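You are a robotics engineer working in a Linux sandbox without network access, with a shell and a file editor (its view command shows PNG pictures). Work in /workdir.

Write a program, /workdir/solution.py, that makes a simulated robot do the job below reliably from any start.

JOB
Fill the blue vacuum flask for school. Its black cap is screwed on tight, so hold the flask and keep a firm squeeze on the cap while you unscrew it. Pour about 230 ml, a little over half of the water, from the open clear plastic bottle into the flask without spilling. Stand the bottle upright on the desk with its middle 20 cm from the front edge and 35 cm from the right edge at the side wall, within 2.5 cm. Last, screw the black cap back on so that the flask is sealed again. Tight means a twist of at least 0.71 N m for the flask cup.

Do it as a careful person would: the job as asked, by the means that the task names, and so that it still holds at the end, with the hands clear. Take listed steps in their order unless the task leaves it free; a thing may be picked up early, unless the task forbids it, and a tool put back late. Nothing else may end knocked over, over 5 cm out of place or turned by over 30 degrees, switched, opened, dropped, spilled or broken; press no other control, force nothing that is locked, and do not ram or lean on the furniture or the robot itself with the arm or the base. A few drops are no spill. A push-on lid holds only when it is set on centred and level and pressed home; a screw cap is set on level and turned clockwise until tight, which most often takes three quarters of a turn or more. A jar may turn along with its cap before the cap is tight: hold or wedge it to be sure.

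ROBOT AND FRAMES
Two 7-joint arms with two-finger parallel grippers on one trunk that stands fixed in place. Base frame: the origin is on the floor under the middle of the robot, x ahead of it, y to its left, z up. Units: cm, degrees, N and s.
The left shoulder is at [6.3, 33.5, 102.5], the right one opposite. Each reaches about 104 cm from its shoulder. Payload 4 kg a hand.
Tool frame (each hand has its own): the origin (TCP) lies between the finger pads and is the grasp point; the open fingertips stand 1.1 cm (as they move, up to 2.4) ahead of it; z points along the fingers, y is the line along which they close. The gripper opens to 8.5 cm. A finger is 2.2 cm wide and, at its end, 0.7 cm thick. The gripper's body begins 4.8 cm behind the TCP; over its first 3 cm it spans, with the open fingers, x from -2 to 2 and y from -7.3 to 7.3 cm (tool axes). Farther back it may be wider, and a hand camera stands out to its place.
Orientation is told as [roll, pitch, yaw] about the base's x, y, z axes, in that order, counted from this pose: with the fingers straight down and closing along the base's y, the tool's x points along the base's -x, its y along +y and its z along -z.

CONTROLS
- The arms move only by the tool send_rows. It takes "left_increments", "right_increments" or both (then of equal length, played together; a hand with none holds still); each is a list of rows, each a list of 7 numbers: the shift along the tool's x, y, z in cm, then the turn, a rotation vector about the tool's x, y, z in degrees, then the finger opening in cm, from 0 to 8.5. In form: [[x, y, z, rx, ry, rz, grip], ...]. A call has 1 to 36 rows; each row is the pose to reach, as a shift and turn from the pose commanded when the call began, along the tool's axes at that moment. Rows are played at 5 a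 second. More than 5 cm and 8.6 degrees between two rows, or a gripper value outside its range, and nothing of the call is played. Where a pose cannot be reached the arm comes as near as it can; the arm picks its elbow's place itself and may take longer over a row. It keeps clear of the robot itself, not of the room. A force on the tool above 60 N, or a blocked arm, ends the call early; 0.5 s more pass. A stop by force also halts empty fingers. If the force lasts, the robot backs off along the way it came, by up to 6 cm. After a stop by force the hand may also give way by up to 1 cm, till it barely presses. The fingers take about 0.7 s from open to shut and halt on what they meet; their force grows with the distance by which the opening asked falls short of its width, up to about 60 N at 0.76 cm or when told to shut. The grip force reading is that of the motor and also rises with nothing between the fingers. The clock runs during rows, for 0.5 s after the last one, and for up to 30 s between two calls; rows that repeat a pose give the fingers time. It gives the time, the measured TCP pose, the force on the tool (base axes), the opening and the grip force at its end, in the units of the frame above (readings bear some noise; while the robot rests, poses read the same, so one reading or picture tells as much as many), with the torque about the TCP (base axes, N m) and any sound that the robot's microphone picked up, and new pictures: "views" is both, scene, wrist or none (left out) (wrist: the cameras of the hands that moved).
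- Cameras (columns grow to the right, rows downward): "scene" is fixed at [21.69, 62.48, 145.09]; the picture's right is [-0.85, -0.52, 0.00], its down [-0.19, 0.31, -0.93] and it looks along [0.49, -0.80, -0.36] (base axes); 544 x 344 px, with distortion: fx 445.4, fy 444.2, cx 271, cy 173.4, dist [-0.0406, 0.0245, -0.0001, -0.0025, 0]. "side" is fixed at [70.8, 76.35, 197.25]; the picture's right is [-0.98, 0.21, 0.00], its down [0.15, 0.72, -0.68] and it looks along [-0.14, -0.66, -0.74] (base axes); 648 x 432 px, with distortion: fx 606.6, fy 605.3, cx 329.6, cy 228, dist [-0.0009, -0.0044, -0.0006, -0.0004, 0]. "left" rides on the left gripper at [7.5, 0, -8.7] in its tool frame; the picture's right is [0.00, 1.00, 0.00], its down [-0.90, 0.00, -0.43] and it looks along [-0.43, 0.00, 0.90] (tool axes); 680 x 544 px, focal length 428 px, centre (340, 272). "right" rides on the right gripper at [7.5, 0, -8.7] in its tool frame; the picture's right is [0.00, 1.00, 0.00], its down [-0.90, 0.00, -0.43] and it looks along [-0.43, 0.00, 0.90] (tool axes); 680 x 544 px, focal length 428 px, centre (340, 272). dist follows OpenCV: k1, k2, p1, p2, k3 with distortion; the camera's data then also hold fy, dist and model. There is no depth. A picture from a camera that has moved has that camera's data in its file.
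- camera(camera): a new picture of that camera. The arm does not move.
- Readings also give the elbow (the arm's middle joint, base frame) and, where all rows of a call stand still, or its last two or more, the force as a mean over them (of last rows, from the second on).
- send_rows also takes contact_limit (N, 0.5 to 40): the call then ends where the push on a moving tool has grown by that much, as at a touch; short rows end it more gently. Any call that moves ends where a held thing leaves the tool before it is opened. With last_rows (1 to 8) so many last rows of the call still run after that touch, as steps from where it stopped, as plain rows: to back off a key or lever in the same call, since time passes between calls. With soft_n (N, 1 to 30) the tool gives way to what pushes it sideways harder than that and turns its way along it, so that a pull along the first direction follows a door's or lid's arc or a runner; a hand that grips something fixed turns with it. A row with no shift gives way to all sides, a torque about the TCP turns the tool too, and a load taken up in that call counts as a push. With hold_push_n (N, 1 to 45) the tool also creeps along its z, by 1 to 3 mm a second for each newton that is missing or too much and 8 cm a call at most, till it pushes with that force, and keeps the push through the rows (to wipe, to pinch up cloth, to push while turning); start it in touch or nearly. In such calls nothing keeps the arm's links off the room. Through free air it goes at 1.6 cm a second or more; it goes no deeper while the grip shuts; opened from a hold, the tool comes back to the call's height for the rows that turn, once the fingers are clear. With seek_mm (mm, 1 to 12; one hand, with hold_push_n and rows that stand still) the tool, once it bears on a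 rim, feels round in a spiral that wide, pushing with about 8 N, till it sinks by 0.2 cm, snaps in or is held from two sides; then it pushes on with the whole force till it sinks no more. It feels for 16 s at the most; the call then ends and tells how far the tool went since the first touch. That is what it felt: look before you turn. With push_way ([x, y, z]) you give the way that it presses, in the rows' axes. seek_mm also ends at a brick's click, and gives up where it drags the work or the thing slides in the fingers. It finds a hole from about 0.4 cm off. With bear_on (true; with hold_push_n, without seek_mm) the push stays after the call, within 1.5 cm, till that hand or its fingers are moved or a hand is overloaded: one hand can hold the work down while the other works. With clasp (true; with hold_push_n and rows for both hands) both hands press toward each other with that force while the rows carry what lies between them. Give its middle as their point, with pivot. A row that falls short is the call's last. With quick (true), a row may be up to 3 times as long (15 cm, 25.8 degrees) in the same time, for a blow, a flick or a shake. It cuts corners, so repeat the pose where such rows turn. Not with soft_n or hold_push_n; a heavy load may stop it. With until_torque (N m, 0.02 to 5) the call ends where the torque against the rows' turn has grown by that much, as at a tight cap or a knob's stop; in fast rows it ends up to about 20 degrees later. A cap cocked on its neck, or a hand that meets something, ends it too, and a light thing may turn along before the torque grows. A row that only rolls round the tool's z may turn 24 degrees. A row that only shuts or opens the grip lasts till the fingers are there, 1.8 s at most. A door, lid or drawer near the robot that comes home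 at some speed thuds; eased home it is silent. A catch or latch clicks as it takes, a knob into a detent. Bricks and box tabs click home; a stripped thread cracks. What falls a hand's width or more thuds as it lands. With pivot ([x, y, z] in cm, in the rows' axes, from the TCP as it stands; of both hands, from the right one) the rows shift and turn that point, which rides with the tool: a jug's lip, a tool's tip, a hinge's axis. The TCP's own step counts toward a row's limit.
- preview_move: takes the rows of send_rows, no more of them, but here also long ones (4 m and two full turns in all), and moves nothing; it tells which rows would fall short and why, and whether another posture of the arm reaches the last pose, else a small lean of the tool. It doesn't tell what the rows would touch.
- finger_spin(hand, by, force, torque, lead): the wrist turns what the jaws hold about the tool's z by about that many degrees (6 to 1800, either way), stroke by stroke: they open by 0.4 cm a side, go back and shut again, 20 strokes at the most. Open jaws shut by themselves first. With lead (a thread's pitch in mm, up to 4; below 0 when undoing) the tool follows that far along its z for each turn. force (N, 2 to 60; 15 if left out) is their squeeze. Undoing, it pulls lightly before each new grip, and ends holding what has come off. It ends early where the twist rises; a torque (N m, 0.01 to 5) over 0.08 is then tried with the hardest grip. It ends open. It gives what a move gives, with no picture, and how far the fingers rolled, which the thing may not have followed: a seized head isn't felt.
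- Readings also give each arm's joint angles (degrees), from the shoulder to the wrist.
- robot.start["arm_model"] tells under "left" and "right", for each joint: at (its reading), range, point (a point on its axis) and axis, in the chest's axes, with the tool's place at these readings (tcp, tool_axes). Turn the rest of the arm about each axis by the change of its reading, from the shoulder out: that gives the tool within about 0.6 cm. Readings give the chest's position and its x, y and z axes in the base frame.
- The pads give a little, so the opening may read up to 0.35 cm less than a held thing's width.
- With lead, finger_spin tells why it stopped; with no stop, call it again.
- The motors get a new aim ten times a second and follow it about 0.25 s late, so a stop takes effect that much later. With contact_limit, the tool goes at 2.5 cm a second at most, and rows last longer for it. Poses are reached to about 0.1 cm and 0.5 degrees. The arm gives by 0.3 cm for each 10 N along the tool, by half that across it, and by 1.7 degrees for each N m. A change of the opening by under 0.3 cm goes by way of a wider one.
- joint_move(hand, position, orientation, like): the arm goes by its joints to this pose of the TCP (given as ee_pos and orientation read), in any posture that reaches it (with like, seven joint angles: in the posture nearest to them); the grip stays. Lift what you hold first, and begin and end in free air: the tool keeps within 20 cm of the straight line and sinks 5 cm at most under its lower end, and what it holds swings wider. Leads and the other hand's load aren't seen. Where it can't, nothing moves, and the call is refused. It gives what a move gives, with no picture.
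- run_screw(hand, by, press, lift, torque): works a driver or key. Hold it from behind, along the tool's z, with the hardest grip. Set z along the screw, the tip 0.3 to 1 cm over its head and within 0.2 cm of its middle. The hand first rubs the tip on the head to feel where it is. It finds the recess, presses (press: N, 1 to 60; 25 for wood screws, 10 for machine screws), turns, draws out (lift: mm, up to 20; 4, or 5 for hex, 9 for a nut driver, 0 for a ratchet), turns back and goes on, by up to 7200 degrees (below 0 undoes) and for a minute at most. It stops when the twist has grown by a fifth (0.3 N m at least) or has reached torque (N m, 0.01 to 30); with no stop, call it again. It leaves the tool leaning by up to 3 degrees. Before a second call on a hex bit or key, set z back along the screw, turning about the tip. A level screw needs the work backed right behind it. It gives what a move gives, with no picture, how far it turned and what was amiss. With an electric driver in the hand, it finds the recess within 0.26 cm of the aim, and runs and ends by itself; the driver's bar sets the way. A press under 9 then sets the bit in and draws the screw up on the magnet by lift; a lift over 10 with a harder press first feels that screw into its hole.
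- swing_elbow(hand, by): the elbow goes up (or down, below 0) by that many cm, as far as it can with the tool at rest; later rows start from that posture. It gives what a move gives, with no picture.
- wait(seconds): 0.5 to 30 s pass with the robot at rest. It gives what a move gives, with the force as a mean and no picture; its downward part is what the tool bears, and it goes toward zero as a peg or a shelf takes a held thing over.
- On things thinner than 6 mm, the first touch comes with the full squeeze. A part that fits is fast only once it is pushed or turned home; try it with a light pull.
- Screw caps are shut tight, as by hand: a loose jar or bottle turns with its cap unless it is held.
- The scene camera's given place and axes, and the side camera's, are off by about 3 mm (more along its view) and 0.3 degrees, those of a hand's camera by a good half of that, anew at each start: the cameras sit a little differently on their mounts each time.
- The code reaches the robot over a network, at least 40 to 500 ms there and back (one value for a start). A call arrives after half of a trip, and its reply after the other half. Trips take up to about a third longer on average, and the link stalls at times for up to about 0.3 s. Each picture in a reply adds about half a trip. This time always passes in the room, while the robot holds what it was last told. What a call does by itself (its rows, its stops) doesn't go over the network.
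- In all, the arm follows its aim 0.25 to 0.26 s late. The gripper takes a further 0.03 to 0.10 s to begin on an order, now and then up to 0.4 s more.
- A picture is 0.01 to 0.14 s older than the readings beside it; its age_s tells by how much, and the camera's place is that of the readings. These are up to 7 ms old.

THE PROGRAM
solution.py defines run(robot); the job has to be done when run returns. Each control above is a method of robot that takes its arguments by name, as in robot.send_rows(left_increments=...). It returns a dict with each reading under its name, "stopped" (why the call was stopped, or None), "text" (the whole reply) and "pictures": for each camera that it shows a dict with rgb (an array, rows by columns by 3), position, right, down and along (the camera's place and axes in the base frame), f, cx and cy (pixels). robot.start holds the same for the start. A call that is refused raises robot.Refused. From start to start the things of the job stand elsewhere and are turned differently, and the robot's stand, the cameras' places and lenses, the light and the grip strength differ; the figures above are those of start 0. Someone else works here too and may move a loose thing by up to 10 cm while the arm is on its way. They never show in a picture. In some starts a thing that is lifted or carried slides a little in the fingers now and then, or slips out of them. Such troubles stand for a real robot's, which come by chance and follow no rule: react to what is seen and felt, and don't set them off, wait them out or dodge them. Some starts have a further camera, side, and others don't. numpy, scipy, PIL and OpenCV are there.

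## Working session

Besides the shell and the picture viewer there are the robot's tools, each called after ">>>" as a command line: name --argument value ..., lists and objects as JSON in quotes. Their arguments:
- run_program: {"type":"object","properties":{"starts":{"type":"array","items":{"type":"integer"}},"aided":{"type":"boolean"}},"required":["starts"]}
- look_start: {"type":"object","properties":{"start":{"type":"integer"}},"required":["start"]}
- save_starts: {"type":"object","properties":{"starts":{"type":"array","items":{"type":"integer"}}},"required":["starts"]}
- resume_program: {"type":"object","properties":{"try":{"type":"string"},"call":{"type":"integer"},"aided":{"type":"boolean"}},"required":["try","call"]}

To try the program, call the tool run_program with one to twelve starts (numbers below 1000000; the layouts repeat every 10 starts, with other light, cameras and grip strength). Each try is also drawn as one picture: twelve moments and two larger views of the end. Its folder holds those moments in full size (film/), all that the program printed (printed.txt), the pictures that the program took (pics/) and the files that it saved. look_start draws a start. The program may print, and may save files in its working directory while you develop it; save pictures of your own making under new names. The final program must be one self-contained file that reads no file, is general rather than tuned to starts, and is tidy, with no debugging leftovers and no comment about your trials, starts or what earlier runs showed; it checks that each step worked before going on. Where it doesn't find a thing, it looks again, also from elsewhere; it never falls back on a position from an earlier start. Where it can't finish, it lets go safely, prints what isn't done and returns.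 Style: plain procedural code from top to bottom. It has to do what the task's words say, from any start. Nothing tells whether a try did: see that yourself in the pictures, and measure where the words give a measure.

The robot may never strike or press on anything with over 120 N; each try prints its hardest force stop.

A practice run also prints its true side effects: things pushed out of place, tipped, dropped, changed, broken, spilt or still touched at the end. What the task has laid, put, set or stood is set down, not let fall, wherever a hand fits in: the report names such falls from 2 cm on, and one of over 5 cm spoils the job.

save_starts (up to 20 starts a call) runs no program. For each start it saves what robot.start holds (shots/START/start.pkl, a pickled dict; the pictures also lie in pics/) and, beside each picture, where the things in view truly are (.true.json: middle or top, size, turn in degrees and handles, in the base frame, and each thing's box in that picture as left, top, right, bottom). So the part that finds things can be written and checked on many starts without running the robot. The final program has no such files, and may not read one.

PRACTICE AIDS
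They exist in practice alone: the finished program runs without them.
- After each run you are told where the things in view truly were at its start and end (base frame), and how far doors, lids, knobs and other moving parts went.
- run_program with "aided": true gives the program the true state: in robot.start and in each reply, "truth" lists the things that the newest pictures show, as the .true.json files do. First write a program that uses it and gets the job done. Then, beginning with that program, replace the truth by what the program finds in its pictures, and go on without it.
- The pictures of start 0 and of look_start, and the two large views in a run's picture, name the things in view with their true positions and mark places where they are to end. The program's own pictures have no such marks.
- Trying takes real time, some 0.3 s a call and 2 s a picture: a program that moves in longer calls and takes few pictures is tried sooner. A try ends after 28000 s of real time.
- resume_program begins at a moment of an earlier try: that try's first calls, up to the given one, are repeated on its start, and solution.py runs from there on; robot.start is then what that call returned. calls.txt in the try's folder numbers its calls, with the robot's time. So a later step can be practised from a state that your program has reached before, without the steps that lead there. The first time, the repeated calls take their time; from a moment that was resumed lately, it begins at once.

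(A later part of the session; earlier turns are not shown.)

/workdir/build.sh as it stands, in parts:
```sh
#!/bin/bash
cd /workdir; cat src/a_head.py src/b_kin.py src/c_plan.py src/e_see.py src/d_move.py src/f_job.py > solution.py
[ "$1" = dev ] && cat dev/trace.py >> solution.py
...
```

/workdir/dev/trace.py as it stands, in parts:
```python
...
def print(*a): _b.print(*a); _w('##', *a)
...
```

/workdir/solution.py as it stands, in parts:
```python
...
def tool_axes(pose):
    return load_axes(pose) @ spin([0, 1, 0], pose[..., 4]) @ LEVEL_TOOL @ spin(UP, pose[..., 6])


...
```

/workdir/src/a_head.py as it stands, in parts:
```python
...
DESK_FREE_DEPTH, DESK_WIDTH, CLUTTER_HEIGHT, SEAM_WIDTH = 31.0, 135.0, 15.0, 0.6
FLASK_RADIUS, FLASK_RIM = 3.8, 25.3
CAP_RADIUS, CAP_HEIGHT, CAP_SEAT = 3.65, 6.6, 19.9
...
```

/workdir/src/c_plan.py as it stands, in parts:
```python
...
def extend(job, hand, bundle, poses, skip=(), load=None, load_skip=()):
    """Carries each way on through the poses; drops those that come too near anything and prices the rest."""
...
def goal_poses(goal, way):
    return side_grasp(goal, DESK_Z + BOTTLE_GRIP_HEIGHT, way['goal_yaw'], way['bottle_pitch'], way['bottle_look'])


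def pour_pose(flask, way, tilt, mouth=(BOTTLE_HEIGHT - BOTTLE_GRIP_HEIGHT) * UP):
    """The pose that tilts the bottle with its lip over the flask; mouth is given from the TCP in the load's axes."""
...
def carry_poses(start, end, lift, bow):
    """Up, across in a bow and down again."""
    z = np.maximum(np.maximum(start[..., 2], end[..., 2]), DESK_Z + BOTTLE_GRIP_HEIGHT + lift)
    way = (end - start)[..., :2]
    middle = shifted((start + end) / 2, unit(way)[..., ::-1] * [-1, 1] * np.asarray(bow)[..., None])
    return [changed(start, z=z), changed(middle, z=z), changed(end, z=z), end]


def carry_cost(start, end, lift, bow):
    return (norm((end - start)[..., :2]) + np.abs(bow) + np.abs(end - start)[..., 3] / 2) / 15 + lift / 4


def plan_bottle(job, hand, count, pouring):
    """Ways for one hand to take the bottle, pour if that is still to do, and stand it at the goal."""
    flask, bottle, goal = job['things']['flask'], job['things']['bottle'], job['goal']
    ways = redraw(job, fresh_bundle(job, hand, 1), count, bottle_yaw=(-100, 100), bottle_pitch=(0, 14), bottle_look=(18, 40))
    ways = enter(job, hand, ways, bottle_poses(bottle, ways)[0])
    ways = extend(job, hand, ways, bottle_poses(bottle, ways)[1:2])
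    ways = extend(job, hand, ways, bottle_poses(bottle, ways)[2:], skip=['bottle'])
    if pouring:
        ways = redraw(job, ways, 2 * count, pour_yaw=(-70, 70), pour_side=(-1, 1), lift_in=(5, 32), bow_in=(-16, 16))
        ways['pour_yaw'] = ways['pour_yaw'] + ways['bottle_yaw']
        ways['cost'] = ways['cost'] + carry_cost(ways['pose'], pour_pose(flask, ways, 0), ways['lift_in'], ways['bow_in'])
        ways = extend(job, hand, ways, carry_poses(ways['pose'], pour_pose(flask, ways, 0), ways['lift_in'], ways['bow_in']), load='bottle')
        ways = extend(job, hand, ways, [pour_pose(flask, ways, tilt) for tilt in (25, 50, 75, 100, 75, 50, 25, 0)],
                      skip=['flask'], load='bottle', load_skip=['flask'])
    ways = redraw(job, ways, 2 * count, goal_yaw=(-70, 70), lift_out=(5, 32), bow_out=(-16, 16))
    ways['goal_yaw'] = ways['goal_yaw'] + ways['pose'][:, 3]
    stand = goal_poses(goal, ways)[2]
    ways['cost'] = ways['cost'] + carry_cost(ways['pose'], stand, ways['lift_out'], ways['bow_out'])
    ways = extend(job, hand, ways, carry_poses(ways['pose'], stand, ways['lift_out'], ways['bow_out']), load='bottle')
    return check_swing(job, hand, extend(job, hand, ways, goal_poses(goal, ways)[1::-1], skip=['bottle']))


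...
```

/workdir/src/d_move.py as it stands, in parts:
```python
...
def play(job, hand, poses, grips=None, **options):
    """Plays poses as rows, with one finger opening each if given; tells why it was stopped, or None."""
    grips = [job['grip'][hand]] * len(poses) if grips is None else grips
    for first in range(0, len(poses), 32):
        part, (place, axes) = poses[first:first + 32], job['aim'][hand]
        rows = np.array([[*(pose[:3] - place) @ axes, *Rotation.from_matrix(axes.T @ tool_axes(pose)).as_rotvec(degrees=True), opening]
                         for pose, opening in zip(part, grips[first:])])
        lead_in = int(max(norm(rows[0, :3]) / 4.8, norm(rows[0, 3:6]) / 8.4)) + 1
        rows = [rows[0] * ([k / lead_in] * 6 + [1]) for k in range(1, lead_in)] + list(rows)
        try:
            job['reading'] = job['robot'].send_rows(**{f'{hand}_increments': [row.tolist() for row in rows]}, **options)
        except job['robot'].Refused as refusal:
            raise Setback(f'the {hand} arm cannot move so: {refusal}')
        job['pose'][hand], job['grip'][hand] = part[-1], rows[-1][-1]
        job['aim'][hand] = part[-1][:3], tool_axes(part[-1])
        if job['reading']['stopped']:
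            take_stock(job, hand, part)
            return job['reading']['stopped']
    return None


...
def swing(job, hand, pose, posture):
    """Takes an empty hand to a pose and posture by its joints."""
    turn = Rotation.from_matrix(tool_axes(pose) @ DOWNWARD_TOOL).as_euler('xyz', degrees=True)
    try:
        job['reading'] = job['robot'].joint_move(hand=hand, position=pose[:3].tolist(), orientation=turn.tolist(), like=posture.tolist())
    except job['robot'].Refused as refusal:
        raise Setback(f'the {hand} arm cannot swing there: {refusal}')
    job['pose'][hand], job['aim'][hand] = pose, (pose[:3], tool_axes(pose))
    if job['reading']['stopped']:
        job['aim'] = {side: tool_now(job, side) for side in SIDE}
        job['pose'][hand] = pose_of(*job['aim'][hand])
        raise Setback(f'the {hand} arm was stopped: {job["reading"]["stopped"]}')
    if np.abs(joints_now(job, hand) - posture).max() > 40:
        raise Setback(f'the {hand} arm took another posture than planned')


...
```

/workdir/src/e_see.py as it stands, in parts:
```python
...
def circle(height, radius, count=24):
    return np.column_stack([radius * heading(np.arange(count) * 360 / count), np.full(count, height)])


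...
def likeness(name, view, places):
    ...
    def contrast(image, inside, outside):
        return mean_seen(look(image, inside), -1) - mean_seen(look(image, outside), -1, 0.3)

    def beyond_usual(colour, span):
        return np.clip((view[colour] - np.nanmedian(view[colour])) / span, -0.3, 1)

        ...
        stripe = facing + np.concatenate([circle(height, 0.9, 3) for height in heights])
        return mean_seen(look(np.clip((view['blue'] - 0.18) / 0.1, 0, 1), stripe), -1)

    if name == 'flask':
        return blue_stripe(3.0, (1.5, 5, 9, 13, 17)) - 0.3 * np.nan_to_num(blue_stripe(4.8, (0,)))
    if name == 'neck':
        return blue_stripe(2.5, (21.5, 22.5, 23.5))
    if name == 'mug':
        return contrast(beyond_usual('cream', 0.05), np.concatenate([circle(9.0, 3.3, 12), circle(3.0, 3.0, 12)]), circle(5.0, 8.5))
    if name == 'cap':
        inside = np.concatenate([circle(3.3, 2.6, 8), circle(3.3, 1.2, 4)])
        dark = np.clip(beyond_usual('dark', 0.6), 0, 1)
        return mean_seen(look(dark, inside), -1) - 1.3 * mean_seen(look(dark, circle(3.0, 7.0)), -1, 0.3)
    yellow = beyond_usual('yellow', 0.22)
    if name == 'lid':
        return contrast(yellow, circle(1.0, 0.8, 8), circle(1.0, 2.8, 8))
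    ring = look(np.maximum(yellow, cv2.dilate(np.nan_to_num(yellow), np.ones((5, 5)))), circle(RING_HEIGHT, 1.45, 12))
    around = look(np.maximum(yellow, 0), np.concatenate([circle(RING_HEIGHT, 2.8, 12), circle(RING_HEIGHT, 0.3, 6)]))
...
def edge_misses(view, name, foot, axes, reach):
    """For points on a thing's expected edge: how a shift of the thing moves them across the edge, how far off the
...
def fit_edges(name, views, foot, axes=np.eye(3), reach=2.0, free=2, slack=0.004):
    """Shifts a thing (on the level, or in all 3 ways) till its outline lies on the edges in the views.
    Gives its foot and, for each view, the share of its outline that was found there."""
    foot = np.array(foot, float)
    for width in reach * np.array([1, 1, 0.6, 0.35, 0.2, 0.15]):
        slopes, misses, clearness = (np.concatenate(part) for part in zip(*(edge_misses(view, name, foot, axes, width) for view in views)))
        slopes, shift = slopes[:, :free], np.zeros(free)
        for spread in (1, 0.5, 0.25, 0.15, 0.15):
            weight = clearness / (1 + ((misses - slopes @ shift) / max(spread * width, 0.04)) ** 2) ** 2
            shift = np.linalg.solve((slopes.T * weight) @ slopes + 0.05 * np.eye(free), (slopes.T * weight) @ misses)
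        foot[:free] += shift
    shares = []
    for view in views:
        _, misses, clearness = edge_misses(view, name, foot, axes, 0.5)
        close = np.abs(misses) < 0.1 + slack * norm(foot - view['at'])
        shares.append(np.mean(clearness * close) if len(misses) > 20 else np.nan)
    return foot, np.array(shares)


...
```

```bash
cd /workdir && cat src/f_job.py
```

```text
# ---------------------------------------------------------------- the steps

def find_things(job, views):
    """Notes where the things stand and whether the cap is on; gives the names of those that are needed but not found."""
    job['things'], missing = {}, []
    for name in ('mug', 'lid', 'flask', 'bottle', 'cap'):
        if name == 'cap' and (missing or job['cap_on']):
            break
        place = search_desk(job, name, views)
        if place is not None and name == 'cap':
            job['cap_lie'] = lie_of_cap(views, place)
        if place is not None and name in GRIP_WIDTH:
            place, shares = fit_thing(job, name, views, place)
            place = place if (shares > 0.5).any() else None
        if place is not None:
            job['things'][name] = place
        elif name in GRIP_WIDTH:
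            missing.append(name)
        if place is not None and name == 'flask':
            job['cap_on'] = not mean_seen(np.array([likeness('neck', view, place[None])[0] for view in views]), 0, 0.1) > 0.65
    return missing


def survey(job):
    """Looks over the desk with both hands, from more places if need be, and notes where everything is."""
    first = {'left': [(43, 9, 0, 44), (42, 50, -4, 44)], 'right': [(43, -9, 0, 44)]}
    further = {'left': [(50, 46, 15, 48), (36, 20, 0, 55), (52, 12, 0, 42)], 'right': [(50, -28, -8, 48), (36, -20, 0, 55), (52, -4, 0, 42)]}
    views, missing = [look(job, hand) for hand in SIDE], ['desk']
    job.setdefault('first_views', views)
    for stations in (first, further):
        for hand in SIDE:
            for x, y, yaw, pitch in stations[hand]:
                move(job, hand, [pose_at([x, y], TRAVEL_Z + 7, yaw, pitch)], cm=4.5)
                views.append(look(job, hand))
            move(job, hand, [rest_pose(hand)], cm=4.5)
        desk = None if 'goal' in job else find_desk(views)
        if desk is not None:
            job['corner'], job['desk_axes'] = desk
            job['goal'] = from_desk(job, GOAL_FROM_FRONT, GOAL_FROM_RIGHT)
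        if 'goal' in job:
            missing = find_things(job, views)
        if not missing:
            return
    job['vain_searches'] += 1
    failure = Setback if job['vain_searches'] < MOST_VAIN_SEARCHES else Stuck
    raise failure('not found: ' + ', '.join(missing))


def recheck(job, hand, name, views):
    """Takes one more picture and corrects the thing's place; fails if it is not about where it was."""
    views.append(look(job, hand))
    place = job['things'][name]
    if name == 'bottle' and len(views) > 1:
        found = find_ring(views[-1], at_height(place, RING_HEIGHT))
    else:
        found, shares = fit_thing(job, name, views, place, reach=1.5)
        found = None if shares[-1] < 0.3 else found
    if found is None or norm(found[:2] - place) > 2.0:
        raise Setback(f'the {name} is no longer where it was')
    job['things'][name] = found[:2]


def watch_flask(job, hand):
    """Fails if the idle hand's camera shows the flask clearly at another place and not at the noted one."""
    view, noted = look(job, hand), job['things']['flask']
    place = search_desk(job, 'flask', [view, view])
    if place is not None and not fit_thing(job, 'flask', [view], noted, reach=1.0)[1][0] > 0.3:
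        place, shares = fit_thing(job, 'flask', [view], place)
        if shares[0] > 0.85 and norm(place - noted) > 2.0:
            raise Setback('the flask is no longer where it was')


def approach(job, hand, name, poses_for, way, posture, **options):
    """Brings the open fingers round a thing, looking at it again on the way."""
    views = []
    swing(job, hand, poses_for(job['things'][name], way)[0], posture)
    recheck(job, hand, name, views)
    entry, near, _ = poses_for(job['things'][name], way)
    job['exit'][hand] = [entry]
    move(job, hand, [near], **options)
    recheck(job, hand, name, views)
    entry, near, grasp = poses_for(job['things'][name], way)
    move(job, hand, [near])
    job['exit'][hand] = [near, entry]
    move(job, hand, [grasp], cm=1.5, **options)
    return views


def hold_flask(job, way):
    holder = OTHER[way['hand']]
    approach(job, holder, 'flask', hold_poses, way, way['hold_posture'])
    grip(job, holder, 'flask')
    place, axes = tool_now(job, holder)
    job['things']['flask'] = job['things']['flask'] - axes[:2, 1] * ((job['things']['flask'] - place[:2]) @ axes[:2, 1])


def regrip(job, hand, pose):
    """Lets go of the cap, swings round it to the pose and grips it again."""
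    now = job['pose'][hand]
    poses = [now, *between(now, pose, 1.0, 8.2), pose, pose]
    stopped = play(job, hand, poses, [OPEN] * (len(poses) - 1) + [SHUT])
    if stopped or not holds(job, hand, 'cap'):
        raise Setback('the fingers did not close on the cap')


def take(job, hand, name, way_back):
    """Notes that the hand carries a thing from now on, and the way to a place where it can stand."""
    job['load'][hand], job['way_back'][hand] = name, way_back
    job['exit'].pop(hand, None)


def way_to_spot(spot, way):
    down = spot_pose(spot, way)
    return [changed(down, z=CAP_CARRY_Z), down]


def open_flask(job):
    """Holds the flask, unscrews the cap stroke by stroke and stands it on the desk."""
    way = plan(job, 'unscrew the cap', plan_cap)
    hand = way['hand']
    hold_flask(job, way)
    entry, near, grasp = cap_poses(job['things']['flask'], way)
    swing(job, hand, entry, way['posture'])
    move(job, hand, [near])
    job['exit'][hand] = [near, entry]
    move(job, hand, [grasp], cm=1.5)
    job['exit'][hand] = [grasp, near, entry]
    turned = 0
    while True:
        regrip(job, hand, changed(grasp, yaw=grasp[3] - way['stroke']))
        rise = THREAD_PITCH * way['stroke'] / 360 if turned < 400 else 0
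        grasp = shifted(grasp, rise * UP)
        if play(job, hand, between(job['pose'][hand], grasp, 1.0, 7.0 if turned else 4.0)):
            raise Setback('the cap does not turn')
        turned += way['stroke']
        if turned > 250 and feel(job, hand, [shifted(grasp, 0.6 * UP)], 0.6)[2] > -2.5:
            if feel(job, hand, [shifted(grasp, 1.5 * UP)], 0.5)[2] > -4:
                break
        if turned > 1000:
            raise Setback('the cap does not come off')
        if turned > 250:
            play(job, hand, [grasp])
    print(f'The cap is off after {turned:.0f} degrees.')
    take(job, hand, 'cap', way_to_spot(way['spot'], way))
    move(job, hand, [changed(grasp, z=CAP_CARRY_Z)], cm=1.2)
    set_down(job, hand, way_to_spot(way['spot'], way))


def mouth_in_hand(job, hand, view):
    """Where the bottle's mouth is from the TCP, in the load's axes, as the hand's view shows its ring."""
    axes, tcp = load_axes(job['pose'][hand]), tool_now(job, hand)[0]
    squeezed = reading(job, hand, 'finger_gap') / (2 * BOTTLE_RADIUS)
    ring = find_ring(view, tcp + (RING_HEIGHT - BOTTLE_GRIP_HEIGHT) * axes[:, 2], RING_RADIUS * squeezed)
    if ring is None:
        raise Setback('the bottle does not sit in the hand as it should')
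    return (ring - tcp) @ axes + (BOTTLE_HEIGHT - RING_HEIGHT) * UP


def tilt_bottle(job, way, tilt, step):
    """Tilts the bottle about its lip, by so many degrees a row."""
    hand = way['hand']
    start = abs(job['pose'][hand][5])
    tilts = np.linspace(start, tilt, int(abs(tilt - start) / step) + 2)[1:]
    stopped = play(job, hand, [pour_pose(job['things']['flask'], way, angle, job['mouth']) for angle in tilts])
    if stopped:
        raise Setback(f'the {hand} hand was stopped: {stopped}')


def aim_lip(job, way):
    """Looks at the bottle's ring and the flask's rim, and brings the lip over the opening."""
    hand, flask = way['hand'], job['things']['flask']
    view = look(job, hand)
    neck, share = fit_edges('neck', [view], at_height(flask), reach=0.8)
    if not share[0] > 0.3 or norm(neck[:2] - flask) > 1.2:
        raise Setback('the flask is no longer where it was')
    job['things']['flask'], job['mouth'] = neck[:2], mouth_in_hand(job, hand, view)
    move(job, hand, [pour_pose(neck[:2], way, READY_TILT, job['mouth'])], cm=1)


def tilt_that_keeps(weight):
    return BRIM_TILT + (BRIM_WEIGHT - weight) / WEIGHT_PER_DEGREE


def pour(job, way):
    """Tilts the bottle over the flask till its loss of weight is the water asked for, and rights it again."""
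    hand = way['hand']
    job['mouth'] = mouth_in_hand(job, hand, look(job, hand))
    try:
        tilt_bottle(job, way, READY_TILT, 6)
        weight = weigh(job, hand, 15)
        full = weight + job['poured'] / ML_PER_NEWTON
        tilt = tilt_that_keeps(full - POUR_ML / ML_PER_NEWTON) - 1.3
        for _ in range(3):
            aim_lip(job, way)
            tilt_bottle(job, way, min(tilt_that_keeps(weight) - 1.5, tilt), 3)
            tilt_bottle(job, way, tilt, 0.3)
            for _ in range(8):
                job['poured'] = (full - weigh(job, hand, 2.4)) * ML_PER_NEWTON
                missing = POUR_ML - job['poured'] - RUN_ON_ML
                if missing < 0 or tilt >= MOST_TILT:
                    break
                tilt = min(tilt + np.clip(missing / 45, 0.25, 2.0), MOST_TILT)
                tilt_bottle(job, way, tilt, 0.4)
            tilt_bottle(job, way, READY_TILT, 5)
            weight = weigh(job, hand, 10)
            job['poured'] = (full - weight) * ML_PER_NEWTON
            if job['poured'] > POUR_ML - POUR_SHORTFALL:
                print(f'{job["poured"]:.0f} ml are in the flask.')
                return
        raise Setback('too little water has come out')
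    finally:
        tilt_bottle(job, way, 0, 7)


def move_bottle(job):
    """Takes the bottle, pours if that is still to do, and stands it at the goal."""
    pouring = job['poured'] <= POUR_ML - POUR_SHORTFALL
    way = plan(job, 'handle the bottle', plan_bottle, pouring)
    hand = way['hand']
    recheck(job, hand, 'bottle', approach(job, hand, 'bottle', bottle_poses, way, way['posture']))
    move(job, hand, [bottle_poses(job['things']['bottle'], way)[2]], cm=1)
    grip(job, hand, 'bottle')
    take(job, hand, 'bottle', [job['pose'][hand]])
    if pouring:
        watch_flask(job, OTHER[hand])
        carry(job, hand, carry_poses(job['pose'][hand], pour_pose(job['things']['flask'], way, 0), way['lift_in'], way['bow_in']))
        pour(job, way)
    entry, _, stand = goal_poses(job['goal'], way)
    carry(job, hand, carry_poses(job['pose'][hand], stand, way['lift_out'], way['bow_out'])[:-1])
    set_down(job, hand, [stand])
    job['exit'][hand][1] = entry


def right_cap(job):
    """Picks up a cap that has fallen or is in the way and puts it at a free place, turned towards upright."""
    way = plan(job, 'pick up the cap', plan_righting)
    hand = way['hand']
    approach(job, hand, 'cap', pick_poses, way, way['posture'], contact_limit=8)
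    grip(job, hand, 'cap')
    take(job, hand, 'cap', [job['pose'][hand]])
    entry, _, put = put_poses(way)
    carry(job, hand, carry_poses(job['pose'][hand], put, way['lift'], way['bow'])[:-1])
    set_down(job, hand, [put])
    job['exit'][hand][1] = entry


def seat_cap(job, hand, home):
    """Slips the cap over the neck, shifting it towards wherever it bears on the rim; gives the pose that did it."""
    hover = shifted(home, (FLASK_RIM - CAP_SEAT + 0.6) * UP)
    for _ in range(9):
        move(job, hand, [hover], cm=1.0)
        hover_aim = shifted(hover, 0.6 * (hover[:2] - tool_now(job, hand)[0][:2]))
        force = feel(job, hand, [hover_aim, shifted(hover_aim, -1.35 * UP)], 0.45)
        if force[2] < 2.0:
            lower(job, hand, home[2] - 0.6)
            force = reading(job, hand, 'force')
        if not holds(job, hand, 'cap'):
            raise Setback('the cap has left the hand')
        if job['pose'][hand][2] < home[2] + 1.2:
            return job['pose'][hand]
        torque, depth = reading(job, hand, 'torque'), CAP_GRIP_HEIGHT / 100
        bearing = np.array([-torque[1] - depth * force[0], torque[0] - depth * force[1]])
        move(job, hand, [changed(job['pose'][hand], z=hover[2])], cm=1.0)
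        hover = shifted(hover, 0.22 * unit(bearing))
    raise Setback('the cap does not slip over the neck')


def screw_tight(job, hand, start, stroke):
    """Turns the cap clockwise under a light push, stroke by stroke, till the twist shows that it is tight."""
    turned, twist, firm_steps = 0, 0.0, 0
    while turned < 1000:
        pressed = shifted(start, -0.2 * UP)
        end = changed(shifted(pressed, -THREAD_PITCH * stroke / 360 * UP), yaw=start[3] - stroke)
        if twist < 0.25:
            play(job, hand, [pressed, *between(pressed, end, 1.0, 4.0)], until_torque=0.4)
        while job['pose'][hand][3] > end[3] + 3:
            now = job['pose'][hand]
            play(job, hand, [changed(now, yaw=now[3] - 2.0)] * 2)
            twist = reading(job, hand, 'torque')[2]
            firm_steps += twist >= LEAST_SEAL_TORQUE
            if twist >= SEAL_TORQUE or firm_steps > 8:
                return turned + start[3] - now[3], twist
        turned += stroke
        regrip(job, hand, start)
    raise Setback('the cap does not get tight')


def fetch_cap(job, way, over):
    """Takes the cap from the desk to the pose over the flask; gives how far its middle lies from the TCP."""
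    hand, down = way['hand'], spot_pose(job['things']['cap'], way)
    move(job, hand, [changed(backed(down, 5), z=CAP_CARRY_Z), backed(down)])
    recheck(job, hand, 'cap', [])
    down = spot_pose(job['things']['cap'], way)
    move(job, hand, [backed(down), down], cm=1.5)
    job['exit'][hand] = [backed(down), changed(backed(down), z=TRAVEL_Z)]
    grip(job, hand, 'cap')
    take(job, hand, 'cap', way_to_spot(job['things']['cap'], way))
    move(job, hand, [changed(down, z=CAP_CARRY_Z), over], cm=2.5, deg=6)
    view, expected = look(job, hand), tool_now(job, hand)[0] - CAP_GRIP_HEIGHT * UP
    foot, share = fit_edges('cap', [view], expected, reach=1.0, free=3)
    if not share[0] > 0.35 or norm(foot - expected) > 0.9:
        raise Setback('the cap has slid in the fingers')
    return (fit_edges('cap', [view], expected, reach=0.6)[0] - expected)[:2]


def seal_flask(job):
    """Holds the flask, fetches the cap, sets it on level and screws it tight."""
    way = plan(job, 'screw the cap on', plan_cap)
    hand = way['hand']
    hold_flask(job, way)
    entry, near, grasp = cap_poses(job['things']['flask'], way)
    swing(job, hand, entry, way['posture'])
    over = changed(grasp, z=CAP_CARRY_Z)
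    move(job, hand, [over])
    neck, share = fit_edges('neck', [look(job, hand)], at_height(job['things']['flask']), reach=0.8)
    if not share[0] > 0.3:
        raise Setback('the neck of the flask is not where it should be')
    grasp = seat_cap(job, hand, cap_poses(neck[:2] - fetch_cap(job, way, over), way)[2])
    del job['load'][hand]
    job['exit'][hand] = [grasp, near, entry]
    turned, twist = screw_tight(job, hand, grasp, way['stroke'])
    if turned < LEAST_SEAL_TURN:
        raise Setback('the cap got tight too soon to be on straight')
    job['sealed'] = True
    print(f'The cap is tight after {turned:.0f} degrees, with {twist:.2f} N m.')


def still_to_do(job):
    """What is left, as (words, step) pairs in their order."""
    dry = job['poured'] <= POUR_ML - POUR_SHORTFALL
    placed = 'bottle' in job['things'] and norm(job['things']['bottle'] - job['goal']) < GOAL_TOLERANCE
    sealed = job['sealed'] and job['cap_on']
    fallen = 'cap' in job['things'] and job['cap_lie'][1] != UPRIGHT
    steps = [(job['cap_on'] and not sealed, 'unscrew the cap', open_flask), (dry, 'pour the water', move_bottle),
             (not placed, 'stand the bottle at its place', move_bottle), (fallen, 'stand the cap up', right_cap),
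             (not sealed, 'screw the cap on', seal_flask)]
    return [(words, step) for needed, words, step in steps if needed]


def do_step(job, step):
    """Does a step; where there is no free way to do it, moves the cap to make room."""
    try:
        step(job)
    except Stuck:
        if step is right_cap or 'cap' not in job['things']:
            raise
        right_cap(job)


def run(robot):
    job = {'robot': robot, 'reading': robot.start, 'arms': read_arms(robot.start), 'dice': np.random.default_rng(0),
           'worker': 'left', 'grip': dict.fromkeys(SIDE, OPEN), 'exit': {}, 'load': {}, 'way_back': {},
           'things': {}, 'free_depth': DESK_FREE_DEPTH, 'vain_searches': 0,
           'cap_on': True, 'cap_lie': (0, UPRIGHT), 'poured': 0.0, 'sealed': False}
    job['aim'] = {hand: tool_now(job, hand) for hand in SIDE}
    job['pose'] = {hand: pose_of(*job['aim'][hand]) for hand in SIDE}
    for attempt in range(MOST_ROUNDS):
        try:
            if attempt == 0:
                swing_elbow_high(job, WALL_HAND, job['pose'][WALL_HAND])
            clear_hands(job)
            survey(job)
            steps = still_to_do(job)
            if not steps:
                print('The job is done.')
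                return
            do_step(job, steps[0][1])
        except Setback as setback:
            print(f'Setback: {setback}.')
        except Stuck as reason:
            print(f'Giving up: {reason}.')
            break
    try:
        clear_hands(job)
    except Setback as setback:
        print(f'The hands are not clear: {setback}.')
    print('Not done: ' + (', '.join(words for words, _ in still_to_do(job)) or 'the last look') + '.')
```

```bash
cd /workdir && cp -r src dev/src_pre_final && python - <<'EOF'
import re
def sub(path, old, new):
    s = open(path).read()
    assert s.count(old) == 1, (path, old, s.count(old))
    open(path, 'w').write(s.replace(old, new))

sub('src/a_head.py', "FLASK_RADIUS, FLASK_RIM = 3.8, 25.3", "FLASK_RIM = 25.3")
sub('src/c_plan.py',
"""        ways['cost'] = ways['cost'] + carry_cost(ways['pose'], pour_pose(flask, ways, 0), ways['lift_in'], ways['bow_in'])
        ways = extend(job, hand, ways, carry_poses(ways['pose'], pour_pose(flask, ways, 0), ways['lift_in'], ways['bow_in']), load='bottle')
""",
"""        carrying = ways['pose'], pour_pose(flask, ways, 0), ways['lift_in'], ways['bow_in']
        ways['cost'] = ways['cost'] + carry_cost(*carrying)
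        ways = extend(job, hand, ways, carry_poses(*carrying), load='bottle')
""")
sub('src/c_plan.py',
"""    stand = goal_poses(goal, ways)[2]
    ways['cost'] = ways['cost'] + carry_cost(ways['pose'], stand, ways['lift_out'], ways['bow_out'])
    ways = extend(job, hand, ways, carry_poses(ways['pose'], stand, ways['lift_out'], ways['bow_out']), load='bottle')
""",
"""    carrying = ways['pose'], goal_poses(goal, ways)[2], ways['lift_out'], ways['bow_out']
    ways['cost'] = ways['cost'] + carry_cost(*carrying)
    ways = extend(job, hand, ways, carry_poses(*carrying), load='bottle')
""")
sub('src/e_see.py',
"""        return contrast(beyond_usual('cream', 0.05), np.concatenate([circle(9.0, 3.3, 12), circle(3.0, 3.0, 12)]), circle(5.0, 8.5))
""",
"""        inside = np.concatenate([circle(9.0, 3.3, 12), circle(3.0, 3.0, 12)])
        return contrast(beyond_usual('cream', 0.05), inside, circle(5.0, 8.5))
""")
sub('src/e_see.py',
"""        slopes, misses, clearness = (np.concatenate(part) for part in zip(*(edge_misses(view, name, foot, axes, width) for view in views)))
""",
"""        by_view = [edge_misses(view, name, foot, axes, width) for view in views]
        slopes, misses, clearness = (np.concatenate(part) for part in zip(*by_view))
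""")
sub('src/d_move.py',
"""        rows = np.array([[*(pose[:3] - place) @ axes, *Rotation.from_matrix(axes.T @ tool_axes(pose)).as_rotvec(degrees=True), opening]
                         for pose, opening in zip(part, grips[first:])])
""",
"""        turns = [Rotation.from_matrix(axes.T @ tool_axes(pose)).as_rotvec(degrees=True) for pose in part]
        rows = np.array([[*(pose[:3] - place) @ axes, *turn, opening] for pose, turn, opening in zip(part, turns, grips[first:])])
""")
sub('src/d_move.py',
"""        job['reading'] = job['robot'].joint_move(hand=hand, position=pose[:3].tolist(), orientation=turn.tolist(), like=posture.tolist())
""",
"""        job['reading'] = job['robot'].joint_move(hand=hand, position=pose[:3].tolist(), orientation=turn.tolist(),
                                                 like=posture.tolist())
""")
sub('src/f_job.py',
"""    further = {'left': [(50, 46, 15, 48), (36, 20, 0, 55), (52, 12, 0, 42)], 'right': [(50, -28, -8, 48), (36, -20, 0, 55), (52, -4, 0, 42)]}
""",
"""    further = {'left': [(50, 46, 15, 48), (36, 20, 0, 55), (52, 12, 0, 42)],
               'right': [(50, -28, -8, 48), (36, -20, 0, 55), (52, -4, 0, 42)]}
""")
EOF
./build.sh; awk 'length > 130 {print FILENAME": "FNR": "length}' solution.py; grep -n "open(\|truth\|pickle\|imwrite\|save" solution.py; python - <<'EOF'
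import ast,re
src=open('/workdir/solution.py').read()
t=ast.parse(src)
names=[]
for n in t.body:
    if isinstance(n,(ast.FunctionDef,ast.ClassDef)): names.append(n.name)
    elif isinstance(n,ast.Assign):
        for x in ast.walk(n.targets[0]):
            if isinstance(x,ast.Name): names.append(x.id)
print('unused:',[n for n in names if len(re.findall(r'\b'+n+r'\b',src))<2])
EOF
md5sum solution.py
```

```text
1306 solution.py
unused: ['run']
e3ff714d0e54f5b8f420acc5e6cad7b8  solution.py
```

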